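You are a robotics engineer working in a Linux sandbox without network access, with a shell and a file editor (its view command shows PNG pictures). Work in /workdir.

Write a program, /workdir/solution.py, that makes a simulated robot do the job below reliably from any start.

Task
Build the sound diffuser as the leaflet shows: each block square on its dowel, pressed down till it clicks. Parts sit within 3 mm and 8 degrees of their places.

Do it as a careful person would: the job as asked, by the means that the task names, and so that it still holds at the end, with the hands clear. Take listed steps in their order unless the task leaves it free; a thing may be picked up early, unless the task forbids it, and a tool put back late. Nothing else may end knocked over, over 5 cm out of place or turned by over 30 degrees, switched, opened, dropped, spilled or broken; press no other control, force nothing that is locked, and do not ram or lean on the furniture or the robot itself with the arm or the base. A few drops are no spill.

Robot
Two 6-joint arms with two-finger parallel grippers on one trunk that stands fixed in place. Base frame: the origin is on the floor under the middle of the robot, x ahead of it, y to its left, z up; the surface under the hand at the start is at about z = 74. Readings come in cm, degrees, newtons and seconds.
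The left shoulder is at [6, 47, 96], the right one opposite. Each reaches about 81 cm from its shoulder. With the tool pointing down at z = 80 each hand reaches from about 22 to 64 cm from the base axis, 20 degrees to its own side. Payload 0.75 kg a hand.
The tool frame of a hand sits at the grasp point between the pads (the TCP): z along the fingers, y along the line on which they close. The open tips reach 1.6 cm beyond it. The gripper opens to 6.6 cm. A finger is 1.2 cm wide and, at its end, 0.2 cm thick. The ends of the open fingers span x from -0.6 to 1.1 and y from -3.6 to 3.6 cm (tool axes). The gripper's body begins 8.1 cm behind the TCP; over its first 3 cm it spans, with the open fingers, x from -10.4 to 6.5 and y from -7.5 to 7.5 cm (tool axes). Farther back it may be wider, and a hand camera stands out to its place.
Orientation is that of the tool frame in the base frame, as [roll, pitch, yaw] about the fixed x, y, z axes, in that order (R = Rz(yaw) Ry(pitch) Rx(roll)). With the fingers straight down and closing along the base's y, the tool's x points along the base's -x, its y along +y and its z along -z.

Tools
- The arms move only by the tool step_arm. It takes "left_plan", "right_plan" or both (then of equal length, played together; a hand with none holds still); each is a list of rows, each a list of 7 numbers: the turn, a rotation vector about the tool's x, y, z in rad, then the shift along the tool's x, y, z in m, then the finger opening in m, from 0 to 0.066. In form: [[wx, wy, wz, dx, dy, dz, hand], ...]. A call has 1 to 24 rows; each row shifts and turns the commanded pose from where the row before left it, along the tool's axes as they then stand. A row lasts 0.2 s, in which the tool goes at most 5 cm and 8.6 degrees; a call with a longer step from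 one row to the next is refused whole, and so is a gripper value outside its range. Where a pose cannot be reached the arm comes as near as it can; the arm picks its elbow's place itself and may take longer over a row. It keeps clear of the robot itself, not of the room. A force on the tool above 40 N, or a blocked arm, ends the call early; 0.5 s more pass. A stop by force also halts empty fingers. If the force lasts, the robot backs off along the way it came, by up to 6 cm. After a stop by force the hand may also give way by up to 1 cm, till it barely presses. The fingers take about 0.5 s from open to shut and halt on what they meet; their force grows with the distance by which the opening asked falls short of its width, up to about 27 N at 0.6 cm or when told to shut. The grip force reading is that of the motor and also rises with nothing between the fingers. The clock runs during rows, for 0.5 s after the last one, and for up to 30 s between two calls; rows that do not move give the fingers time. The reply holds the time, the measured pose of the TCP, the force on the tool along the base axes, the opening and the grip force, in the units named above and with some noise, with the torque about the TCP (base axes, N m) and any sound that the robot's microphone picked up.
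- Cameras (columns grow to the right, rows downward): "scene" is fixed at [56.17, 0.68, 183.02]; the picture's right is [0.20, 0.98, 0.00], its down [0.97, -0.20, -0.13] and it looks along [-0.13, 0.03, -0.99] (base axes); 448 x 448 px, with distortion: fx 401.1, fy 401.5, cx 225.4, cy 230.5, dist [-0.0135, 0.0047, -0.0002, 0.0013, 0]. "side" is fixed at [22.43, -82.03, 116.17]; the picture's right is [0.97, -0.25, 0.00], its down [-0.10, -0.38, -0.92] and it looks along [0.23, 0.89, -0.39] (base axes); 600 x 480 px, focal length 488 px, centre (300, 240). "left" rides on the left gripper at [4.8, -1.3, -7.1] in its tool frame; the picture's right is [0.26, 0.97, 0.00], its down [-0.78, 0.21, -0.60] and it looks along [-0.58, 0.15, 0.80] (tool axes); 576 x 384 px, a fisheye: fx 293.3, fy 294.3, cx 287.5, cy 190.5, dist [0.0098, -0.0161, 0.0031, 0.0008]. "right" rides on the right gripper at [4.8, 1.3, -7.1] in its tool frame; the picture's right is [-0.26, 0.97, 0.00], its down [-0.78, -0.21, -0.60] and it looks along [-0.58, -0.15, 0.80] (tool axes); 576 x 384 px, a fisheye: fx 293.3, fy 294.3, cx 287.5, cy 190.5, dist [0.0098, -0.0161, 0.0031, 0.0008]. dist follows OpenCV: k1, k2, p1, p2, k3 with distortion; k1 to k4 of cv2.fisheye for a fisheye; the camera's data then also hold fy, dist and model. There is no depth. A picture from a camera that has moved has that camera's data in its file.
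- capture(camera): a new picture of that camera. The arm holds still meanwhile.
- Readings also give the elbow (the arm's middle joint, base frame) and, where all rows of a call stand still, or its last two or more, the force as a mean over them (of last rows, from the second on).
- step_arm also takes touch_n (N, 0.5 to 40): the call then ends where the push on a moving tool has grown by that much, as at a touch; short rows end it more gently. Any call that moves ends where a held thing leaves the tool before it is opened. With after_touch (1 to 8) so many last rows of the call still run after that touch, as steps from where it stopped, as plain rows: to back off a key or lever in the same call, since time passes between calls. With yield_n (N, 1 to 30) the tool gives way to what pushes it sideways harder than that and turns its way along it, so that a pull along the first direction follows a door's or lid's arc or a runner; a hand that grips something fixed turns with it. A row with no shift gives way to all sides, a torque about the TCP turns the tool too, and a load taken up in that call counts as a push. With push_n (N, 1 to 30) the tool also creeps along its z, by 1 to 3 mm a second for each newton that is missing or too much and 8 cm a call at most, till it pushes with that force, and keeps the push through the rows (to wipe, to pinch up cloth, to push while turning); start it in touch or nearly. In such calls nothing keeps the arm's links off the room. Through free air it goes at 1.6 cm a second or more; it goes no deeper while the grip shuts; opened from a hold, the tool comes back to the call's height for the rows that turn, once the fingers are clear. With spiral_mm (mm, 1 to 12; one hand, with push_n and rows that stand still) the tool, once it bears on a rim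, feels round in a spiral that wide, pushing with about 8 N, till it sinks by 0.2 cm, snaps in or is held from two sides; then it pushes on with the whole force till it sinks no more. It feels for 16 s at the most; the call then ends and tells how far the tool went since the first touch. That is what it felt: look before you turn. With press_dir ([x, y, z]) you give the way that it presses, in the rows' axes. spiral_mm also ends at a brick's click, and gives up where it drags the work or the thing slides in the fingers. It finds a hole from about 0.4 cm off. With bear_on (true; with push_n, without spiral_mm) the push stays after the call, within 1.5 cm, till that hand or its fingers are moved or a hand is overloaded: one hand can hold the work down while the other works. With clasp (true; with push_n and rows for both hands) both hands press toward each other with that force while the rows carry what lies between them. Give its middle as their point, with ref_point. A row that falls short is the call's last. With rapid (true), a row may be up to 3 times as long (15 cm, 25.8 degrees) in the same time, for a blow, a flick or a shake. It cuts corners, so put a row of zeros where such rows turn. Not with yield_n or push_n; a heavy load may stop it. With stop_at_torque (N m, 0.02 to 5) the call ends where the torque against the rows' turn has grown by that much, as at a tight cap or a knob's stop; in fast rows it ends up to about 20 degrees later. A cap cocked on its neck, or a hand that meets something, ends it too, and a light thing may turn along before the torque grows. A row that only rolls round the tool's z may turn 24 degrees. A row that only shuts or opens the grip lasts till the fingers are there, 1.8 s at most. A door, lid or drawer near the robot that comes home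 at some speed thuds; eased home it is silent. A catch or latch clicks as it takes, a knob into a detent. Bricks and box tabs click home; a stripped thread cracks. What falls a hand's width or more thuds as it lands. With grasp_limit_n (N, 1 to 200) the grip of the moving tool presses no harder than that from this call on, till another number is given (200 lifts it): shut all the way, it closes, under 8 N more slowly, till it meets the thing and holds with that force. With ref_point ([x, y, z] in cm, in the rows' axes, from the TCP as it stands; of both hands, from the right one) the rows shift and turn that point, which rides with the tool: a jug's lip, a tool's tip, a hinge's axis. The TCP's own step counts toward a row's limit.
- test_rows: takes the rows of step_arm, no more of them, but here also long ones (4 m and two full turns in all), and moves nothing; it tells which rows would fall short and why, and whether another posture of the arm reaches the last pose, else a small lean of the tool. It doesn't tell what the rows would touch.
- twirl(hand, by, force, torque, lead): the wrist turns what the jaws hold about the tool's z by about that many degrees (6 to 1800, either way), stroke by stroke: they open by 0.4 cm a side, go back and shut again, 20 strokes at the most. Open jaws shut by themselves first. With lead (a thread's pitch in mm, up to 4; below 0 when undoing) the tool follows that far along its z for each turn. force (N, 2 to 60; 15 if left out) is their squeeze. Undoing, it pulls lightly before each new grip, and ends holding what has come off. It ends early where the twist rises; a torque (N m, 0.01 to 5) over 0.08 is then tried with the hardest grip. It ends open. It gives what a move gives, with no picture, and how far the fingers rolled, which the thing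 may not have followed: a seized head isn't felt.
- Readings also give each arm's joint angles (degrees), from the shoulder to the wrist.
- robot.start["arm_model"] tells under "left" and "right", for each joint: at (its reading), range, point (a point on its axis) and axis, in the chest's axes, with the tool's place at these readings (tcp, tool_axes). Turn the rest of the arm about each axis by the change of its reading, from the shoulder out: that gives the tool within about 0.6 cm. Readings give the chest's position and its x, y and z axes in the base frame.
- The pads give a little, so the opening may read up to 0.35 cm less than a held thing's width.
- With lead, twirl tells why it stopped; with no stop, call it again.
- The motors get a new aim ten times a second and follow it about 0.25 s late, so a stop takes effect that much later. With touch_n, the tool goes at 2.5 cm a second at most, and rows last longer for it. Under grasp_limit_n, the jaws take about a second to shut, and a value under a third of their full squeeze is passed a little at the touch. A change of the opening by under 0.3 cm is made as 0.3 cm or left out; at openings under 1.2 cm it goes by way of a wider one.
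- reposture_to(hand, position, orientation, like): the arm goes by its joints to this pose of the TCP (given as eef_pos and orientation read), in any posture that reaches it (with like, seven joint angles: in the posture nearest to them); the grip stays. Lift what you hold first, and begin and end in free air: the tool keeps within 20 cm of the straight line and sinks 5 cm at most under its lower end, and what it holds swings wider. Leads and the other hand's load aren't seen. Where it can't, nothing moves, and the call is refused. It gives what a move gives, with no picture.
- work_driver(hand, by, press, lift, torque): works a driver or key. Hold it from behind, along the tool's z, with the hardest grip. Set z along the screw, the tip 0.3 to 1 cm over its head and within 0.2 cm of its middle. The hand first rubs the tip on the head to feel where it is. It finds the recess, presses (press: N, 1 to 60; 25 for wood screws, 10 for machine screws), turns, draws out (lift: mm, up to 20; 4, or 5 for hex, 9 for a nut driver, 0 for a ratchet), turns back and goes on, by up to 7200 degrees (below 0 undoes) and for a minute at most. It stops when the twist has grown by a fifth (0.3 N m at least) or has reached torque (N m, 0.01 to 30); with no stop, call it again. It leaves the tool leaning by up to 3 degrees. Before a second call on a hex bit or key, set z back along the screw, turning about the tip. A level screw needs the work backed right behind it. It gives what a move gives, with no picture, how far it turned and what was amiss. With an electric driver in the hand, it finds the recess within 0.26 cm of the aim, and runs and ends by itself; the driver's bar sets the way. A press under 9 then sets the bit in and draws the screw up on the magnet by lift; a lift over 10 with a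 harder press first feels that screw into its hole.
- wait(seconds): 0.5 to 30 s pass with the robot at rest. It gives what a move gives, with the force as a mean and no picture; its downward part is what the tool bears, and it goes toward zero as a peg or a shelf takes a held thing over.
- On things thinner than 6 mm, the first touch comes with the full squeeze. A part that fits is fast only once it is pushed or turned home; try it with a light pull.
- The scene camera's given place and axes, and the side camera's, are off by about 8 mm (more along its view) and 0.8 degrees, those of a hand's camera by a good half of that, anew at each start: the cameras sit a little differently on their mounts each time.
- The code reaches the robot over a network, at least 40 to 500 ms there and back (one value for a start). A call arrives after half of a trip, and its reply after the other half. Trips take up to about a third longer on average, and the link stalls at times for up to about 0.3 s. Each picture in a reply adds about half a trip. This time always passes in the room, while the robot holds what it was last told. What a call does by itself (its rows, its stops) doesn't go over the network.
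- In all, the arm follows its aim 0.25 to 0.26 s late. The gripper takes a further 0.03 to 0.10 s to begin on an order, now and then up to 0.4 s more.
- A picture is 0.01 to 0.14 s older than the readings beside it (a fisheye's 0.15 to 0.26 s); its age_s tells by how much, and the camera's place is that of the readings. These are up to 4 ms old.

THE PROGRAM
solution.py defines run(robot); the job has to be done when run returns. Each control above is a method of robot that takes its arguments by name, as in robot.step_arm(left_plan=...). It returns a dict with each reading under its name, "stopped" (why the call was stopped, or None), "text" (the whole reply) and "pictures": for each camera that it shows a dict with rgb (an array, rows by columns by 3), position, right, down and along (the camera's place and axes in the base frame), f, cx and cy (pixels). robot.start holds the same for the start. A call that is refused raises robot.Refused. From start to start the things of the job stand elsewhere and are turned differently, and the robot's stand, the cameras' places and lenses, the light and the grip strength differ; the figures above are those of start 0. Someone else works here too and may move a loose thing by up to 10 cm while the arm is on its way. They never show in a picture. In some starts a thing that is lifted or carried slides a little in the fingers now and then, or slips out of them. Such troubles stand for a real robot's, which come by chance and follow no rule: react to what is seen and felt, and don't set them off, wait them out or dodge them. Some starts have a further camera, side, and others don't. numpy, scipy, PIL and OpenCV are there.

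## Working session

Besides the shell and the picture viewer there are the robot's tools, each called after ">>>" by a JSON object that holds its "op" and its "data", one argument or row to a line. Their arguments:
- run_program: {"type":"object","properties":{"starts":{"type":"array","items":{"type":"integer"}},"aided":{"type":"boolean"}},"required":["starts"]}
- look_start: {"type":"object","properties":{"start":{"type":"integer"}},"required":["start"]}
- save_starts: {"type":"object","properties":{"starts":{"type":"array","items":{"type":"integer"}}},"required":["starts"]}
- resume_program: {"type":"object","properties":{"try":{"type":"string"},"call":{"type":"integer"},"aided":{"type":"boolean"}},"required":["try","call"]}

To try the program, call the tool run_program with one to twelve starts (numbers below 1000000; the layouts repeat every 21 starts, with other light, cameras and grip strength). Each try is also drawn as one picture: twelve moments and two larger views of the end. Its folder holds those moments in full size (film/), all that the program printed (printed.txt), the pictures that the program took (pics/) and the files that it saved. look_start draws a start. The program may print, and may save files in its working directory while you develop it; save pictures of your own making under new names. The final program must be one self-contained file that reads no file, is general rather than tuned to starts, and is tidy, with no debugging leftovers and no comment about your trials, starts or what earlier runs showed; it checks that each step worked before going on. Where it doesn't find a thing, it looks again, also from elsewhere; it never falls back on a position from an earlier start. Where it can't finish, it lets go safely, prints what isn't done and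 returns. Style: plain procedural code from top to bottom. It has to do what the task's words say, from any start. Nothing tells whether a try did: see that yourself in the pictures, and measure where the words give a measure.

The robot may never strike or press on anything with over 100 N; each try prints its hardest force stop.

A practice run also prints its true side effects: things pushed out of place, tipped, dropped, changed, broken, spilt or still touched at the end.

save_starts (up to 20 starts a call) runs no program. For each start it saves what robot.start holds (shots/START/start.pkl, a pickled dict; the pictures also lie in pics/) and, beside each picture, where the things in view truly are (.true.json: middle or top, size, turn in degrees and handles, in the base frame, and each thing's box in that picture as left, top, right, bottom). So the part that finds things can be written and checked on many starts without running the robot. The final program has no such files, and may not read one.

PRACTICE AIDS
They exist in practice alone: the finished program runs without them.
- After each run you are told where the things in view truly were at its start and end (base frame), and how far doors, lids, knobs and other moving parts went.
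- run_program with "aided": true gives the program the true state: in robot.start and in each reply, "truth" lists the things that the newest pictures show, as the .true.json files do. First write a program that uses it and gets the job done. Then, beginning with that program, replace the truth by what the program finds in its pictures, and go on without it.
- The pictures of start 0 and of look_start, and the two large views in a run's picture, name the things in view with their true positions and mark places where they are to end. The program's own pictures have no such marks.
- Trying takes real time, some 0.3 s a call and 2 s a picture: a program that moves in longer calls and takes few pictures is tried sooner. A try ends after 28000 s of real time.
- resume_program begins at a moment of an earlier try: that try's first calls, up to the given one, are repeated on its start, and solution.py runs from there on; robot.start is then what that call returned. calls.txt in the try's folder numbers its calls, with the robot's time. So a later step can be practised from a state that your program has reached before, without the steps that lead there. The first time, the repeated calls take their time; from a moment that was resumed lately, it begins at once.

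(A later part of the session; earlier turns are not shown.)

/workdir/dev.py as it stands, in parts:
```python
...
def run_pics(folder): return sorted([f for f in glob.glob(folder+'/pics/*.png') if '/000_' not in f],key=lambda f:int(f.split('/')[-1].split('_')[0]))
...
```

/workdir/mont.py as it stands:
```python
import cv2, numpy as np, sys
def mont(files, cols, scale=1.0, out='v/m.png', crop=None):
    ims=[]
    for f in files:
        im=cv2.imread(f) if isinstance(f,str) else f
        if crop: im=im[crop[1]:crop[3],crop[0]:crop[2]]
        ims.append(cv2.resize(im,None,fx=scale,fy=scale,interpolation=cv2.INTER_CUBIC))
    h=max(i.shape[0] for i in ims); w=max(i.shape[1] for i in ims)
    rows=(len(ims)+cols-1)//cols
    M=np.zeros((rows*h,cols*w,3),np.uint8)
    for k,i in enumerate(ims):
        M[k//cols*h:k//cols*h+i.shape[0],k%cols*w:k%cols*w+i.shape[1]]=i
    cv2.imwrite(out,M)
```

```bash
cd /workdir && for x in "264 33" "264 400" "264 669" "266 385" "266 445" "268 196"; do set -- $x; echo == $1 $2; awk -v c=$2 '$1>=c-6 && $1<=c+10' runs/028_start$1/calls.txt; done
```

```text
== 264 33
27 55.3 s step_arm
28 56.5 s step_arm
29 57.4 s step_arm
30 59.2 s step_arm
31 59.3 s capture
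32 62.6 s step_arm
33 63.5 s reposture_to
34 64.5 s step_arm
35 66.6 s step_arm
36 66.7 s capture
37 72.4 s step_arm
38 72.5 s capture
39 78.2 s step_arm
40 78.3 s capture
41 84.7 s step_arm
42 87.5 s step_arm
43 87.7 s capture
== 264 400
394 583.3 s step_arm
395 583.4 s capture
396 585.8 s step_arm
397 586.8 s step_arm
398 587.7 s step_arm
399 590.0 s step_arm
400 590.8 s reposture_to
401 591.9 s step_arm
402 594.3 s step_arm
403 594.4 s capture
404 598.3 s step_arm
405 598.5 s capture
406 603.4 s step_arm
407 603.6 s capture
408 608.4 s step_arm
409 608.5 s capture
410 610.2 s step_arm
== 264 669
663 931.0 s step_arm
664 932.4 s step_arm
665 933.3 s step_arm
666 935.1 s step_arm
667 935.2 s capture
668 939.8 s step_arm
669 940.7 s reposture_to
670 941.7 s step_arm
671 943.5 s step_arm
672 943.7 s capture
673 949.1 s step_arm
674 949.2 s capture
675 954.3 s step_arm
676 954.4 s capture
677 959.2 s step_arm
678 959.3 s capture
679 961.6 s step_arm
== 266 385
379 524.1 s step_arm
380 525.1 s step_arm
381 525.9 s step_arm
382 527.7 s step_arm
383 527.8 s capture
384 533.2 s step_arm
385 534.0 s reposture_to
386 535.0 s step_arm
387 537.0 s step_arm
388 537.1 s capture
389 542.7 s step_arm
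390 542.8 s capture
391 549.2 s step_arm
392 549.3 s capture
393 555.1 s step_arm
394 559.4 s step_arm
395 559.5 s capture
== 266 445
439 612.5 s step_arm
440 613.5 s step_arm
441 614.3 s step_arm
442 616.1 s step_arm
443 616.2 s capture
444 619.4 s step_arm
445 620.2 s reposture_to
446 621.2 s step_arm
447 623.8 s step_arm
448 623.9 s capture
449 628.1 s step_arm
450 628.2 s capture
451 633.4 s step_arm
452 633.5 s capture
453 638.5 s step_arm
454 638.5 s capture
455 640.8 s step_arm
== 268 196
190 341.5 s step_arm
191 342.9 s step_arm
192 344.0 s step_arm
193 346.2 s step_arm
194 346.6 s capture
195 349.9 s step_arm
196 351.1 s reposture_to
197 352.5 s step_arm
198 354.8 s step_arm
199 355.3 s capture
200 360.0 s step_arm
201 360.5 s capture
202 366.9 s step_arm
203 367.4 s capture
204 375.7 s step_arm
205 378.1 s step_arm
206 378.5 s capture
```

```bash
cd /workdir && cat > t69.py <<'EOF'
# sheet: for each stopped move, the pictures just before and after it
from dev import *
import cv2
rows=[]
for s,c in [(264,33),(264,400),(264,669),(266,385),(266,445),(268,196)]:
    F=f'runs/028_start{s}';P=run_pics(F)
    caps=[int(l.split()[0]) for l in open(F+'/calls.txt') if 'capture' in l]
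    k=max(i for i,x in enumerate(caps) if x<c)
    ims=[]
    for n in (k,k+1,k+2,k+3):
        im=cv2.imread(P[n]); h=270
        im=cv2.resize(im,(int(im.shape[1]*h/im.shape[0]),h))
        pad=np.zeros((h,405,3),np.uint8); pad[:,:im.shape[1]]=im[:,:405]
        cv2.putText(pad,f'{s} call {caps[n]} (stop {c})',(4,16),0,0.55,(0,255,255),2)
        ims.append(pad); print(s,c,P[n])
    rows.append(np.hstack(ims))
cv2.imwrite('/tmp/stops_a.png',np.vstack(rows[:3])); cv2.imwrite('/tmp/stops_b.png',np.vstack(rows[3:]))
EOF
python3 t69.py
```

```text
264 33 runs/028_start264/pics/040_right.png
264 33 runs/028_start264/pics/046_scene.png
264 33 runs/028_start264/pics/049_scene.png
264 33 runs/028_start264/pics/052_right.png
264 400 runs/028_start264/pics/435_left.png
264 400 runs/028_start264/pics/443_scene.png
264 400 runs/028_start264/pics/445_scene.png
264 400 runs/028_start264/pics/447_left.png
264 669 runs/028_start264/pics/711_right.png
264 669 runs/028_start264/pics/716_scene.png
264 669 runs/028_start264/pics/718_scene.png
264 669 runs/028_start264/pics/720_right.png
266 385 runs/028_start266/pics/423_right.png
266 385 runs/028_start266/pics/429_scene.png
266 385 runs/028_start266/pics/431_scene.png
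266 385 runs/028_start266/pics/433_right.png
266 445 runs/028_start266/pics/485_right.png
266 445 runs/028_start266/pics/490_scene.png
266 445 runs/028_start266/pics/492_scene.png
266 445 runs/028_start266/pics/494_right.png
268 196 runs/028_start268/pics/226_left.png
268 196 runs/028_start268/pics/232_scene.png
268 196 runs/028_start268/pics/234_scene.png
268 196 runs/028_start268/pics/236_left.png
```

View /tmp/stops_a.png

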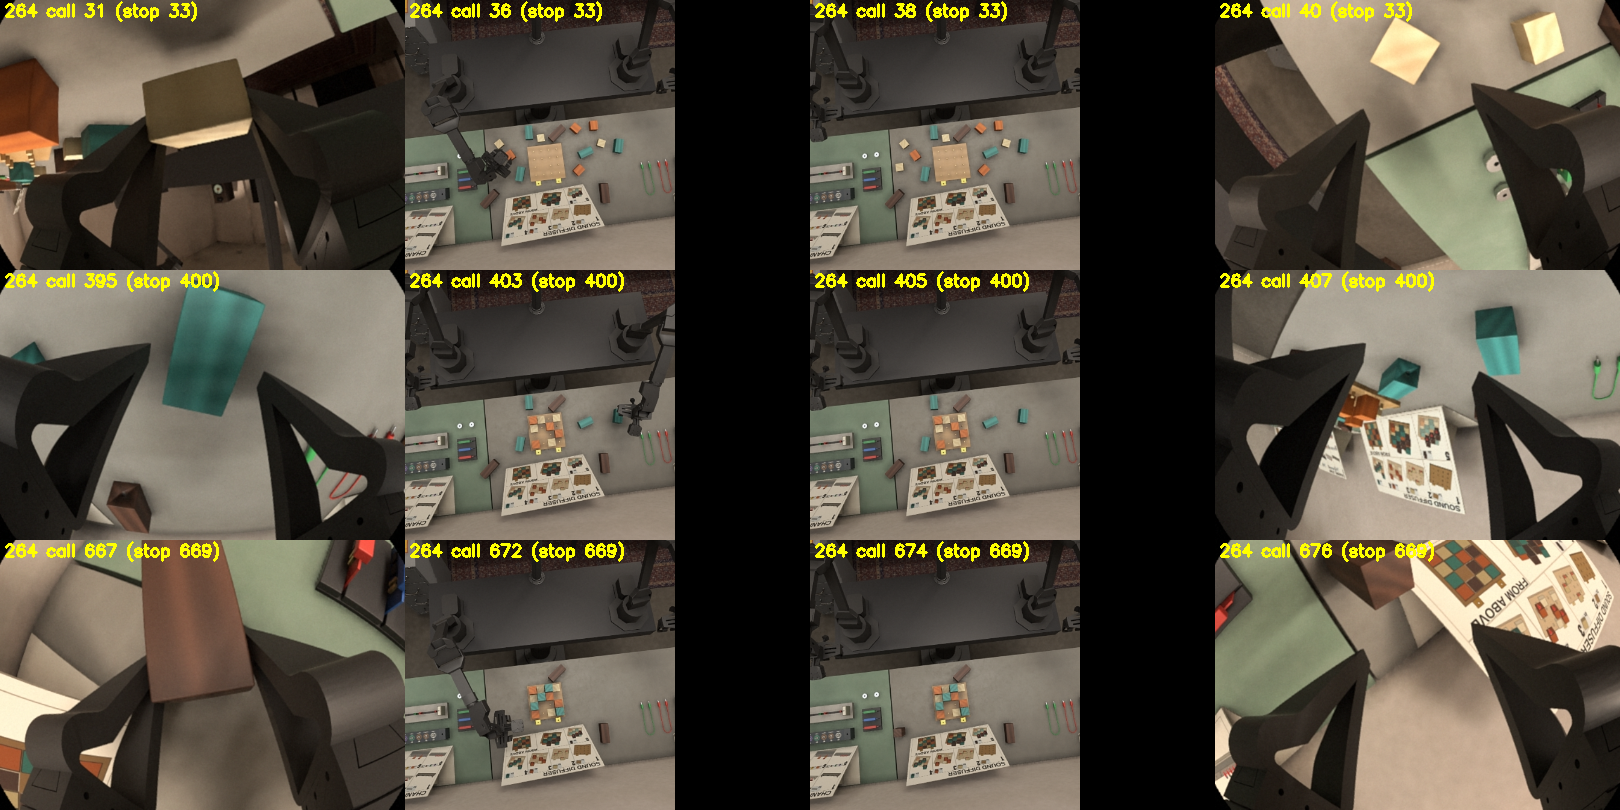

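View /tmp/stops_b.png

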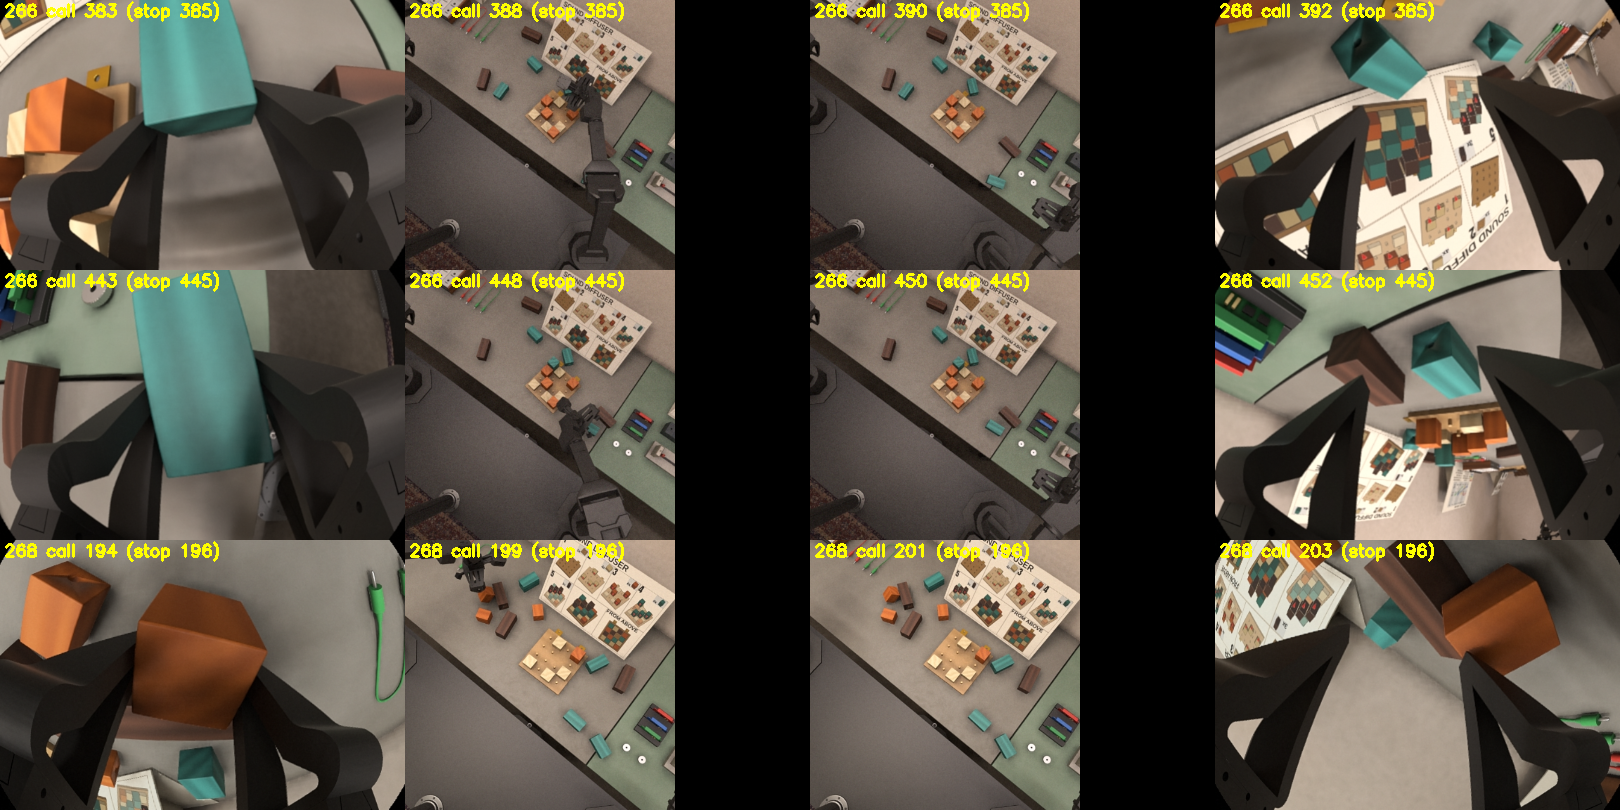

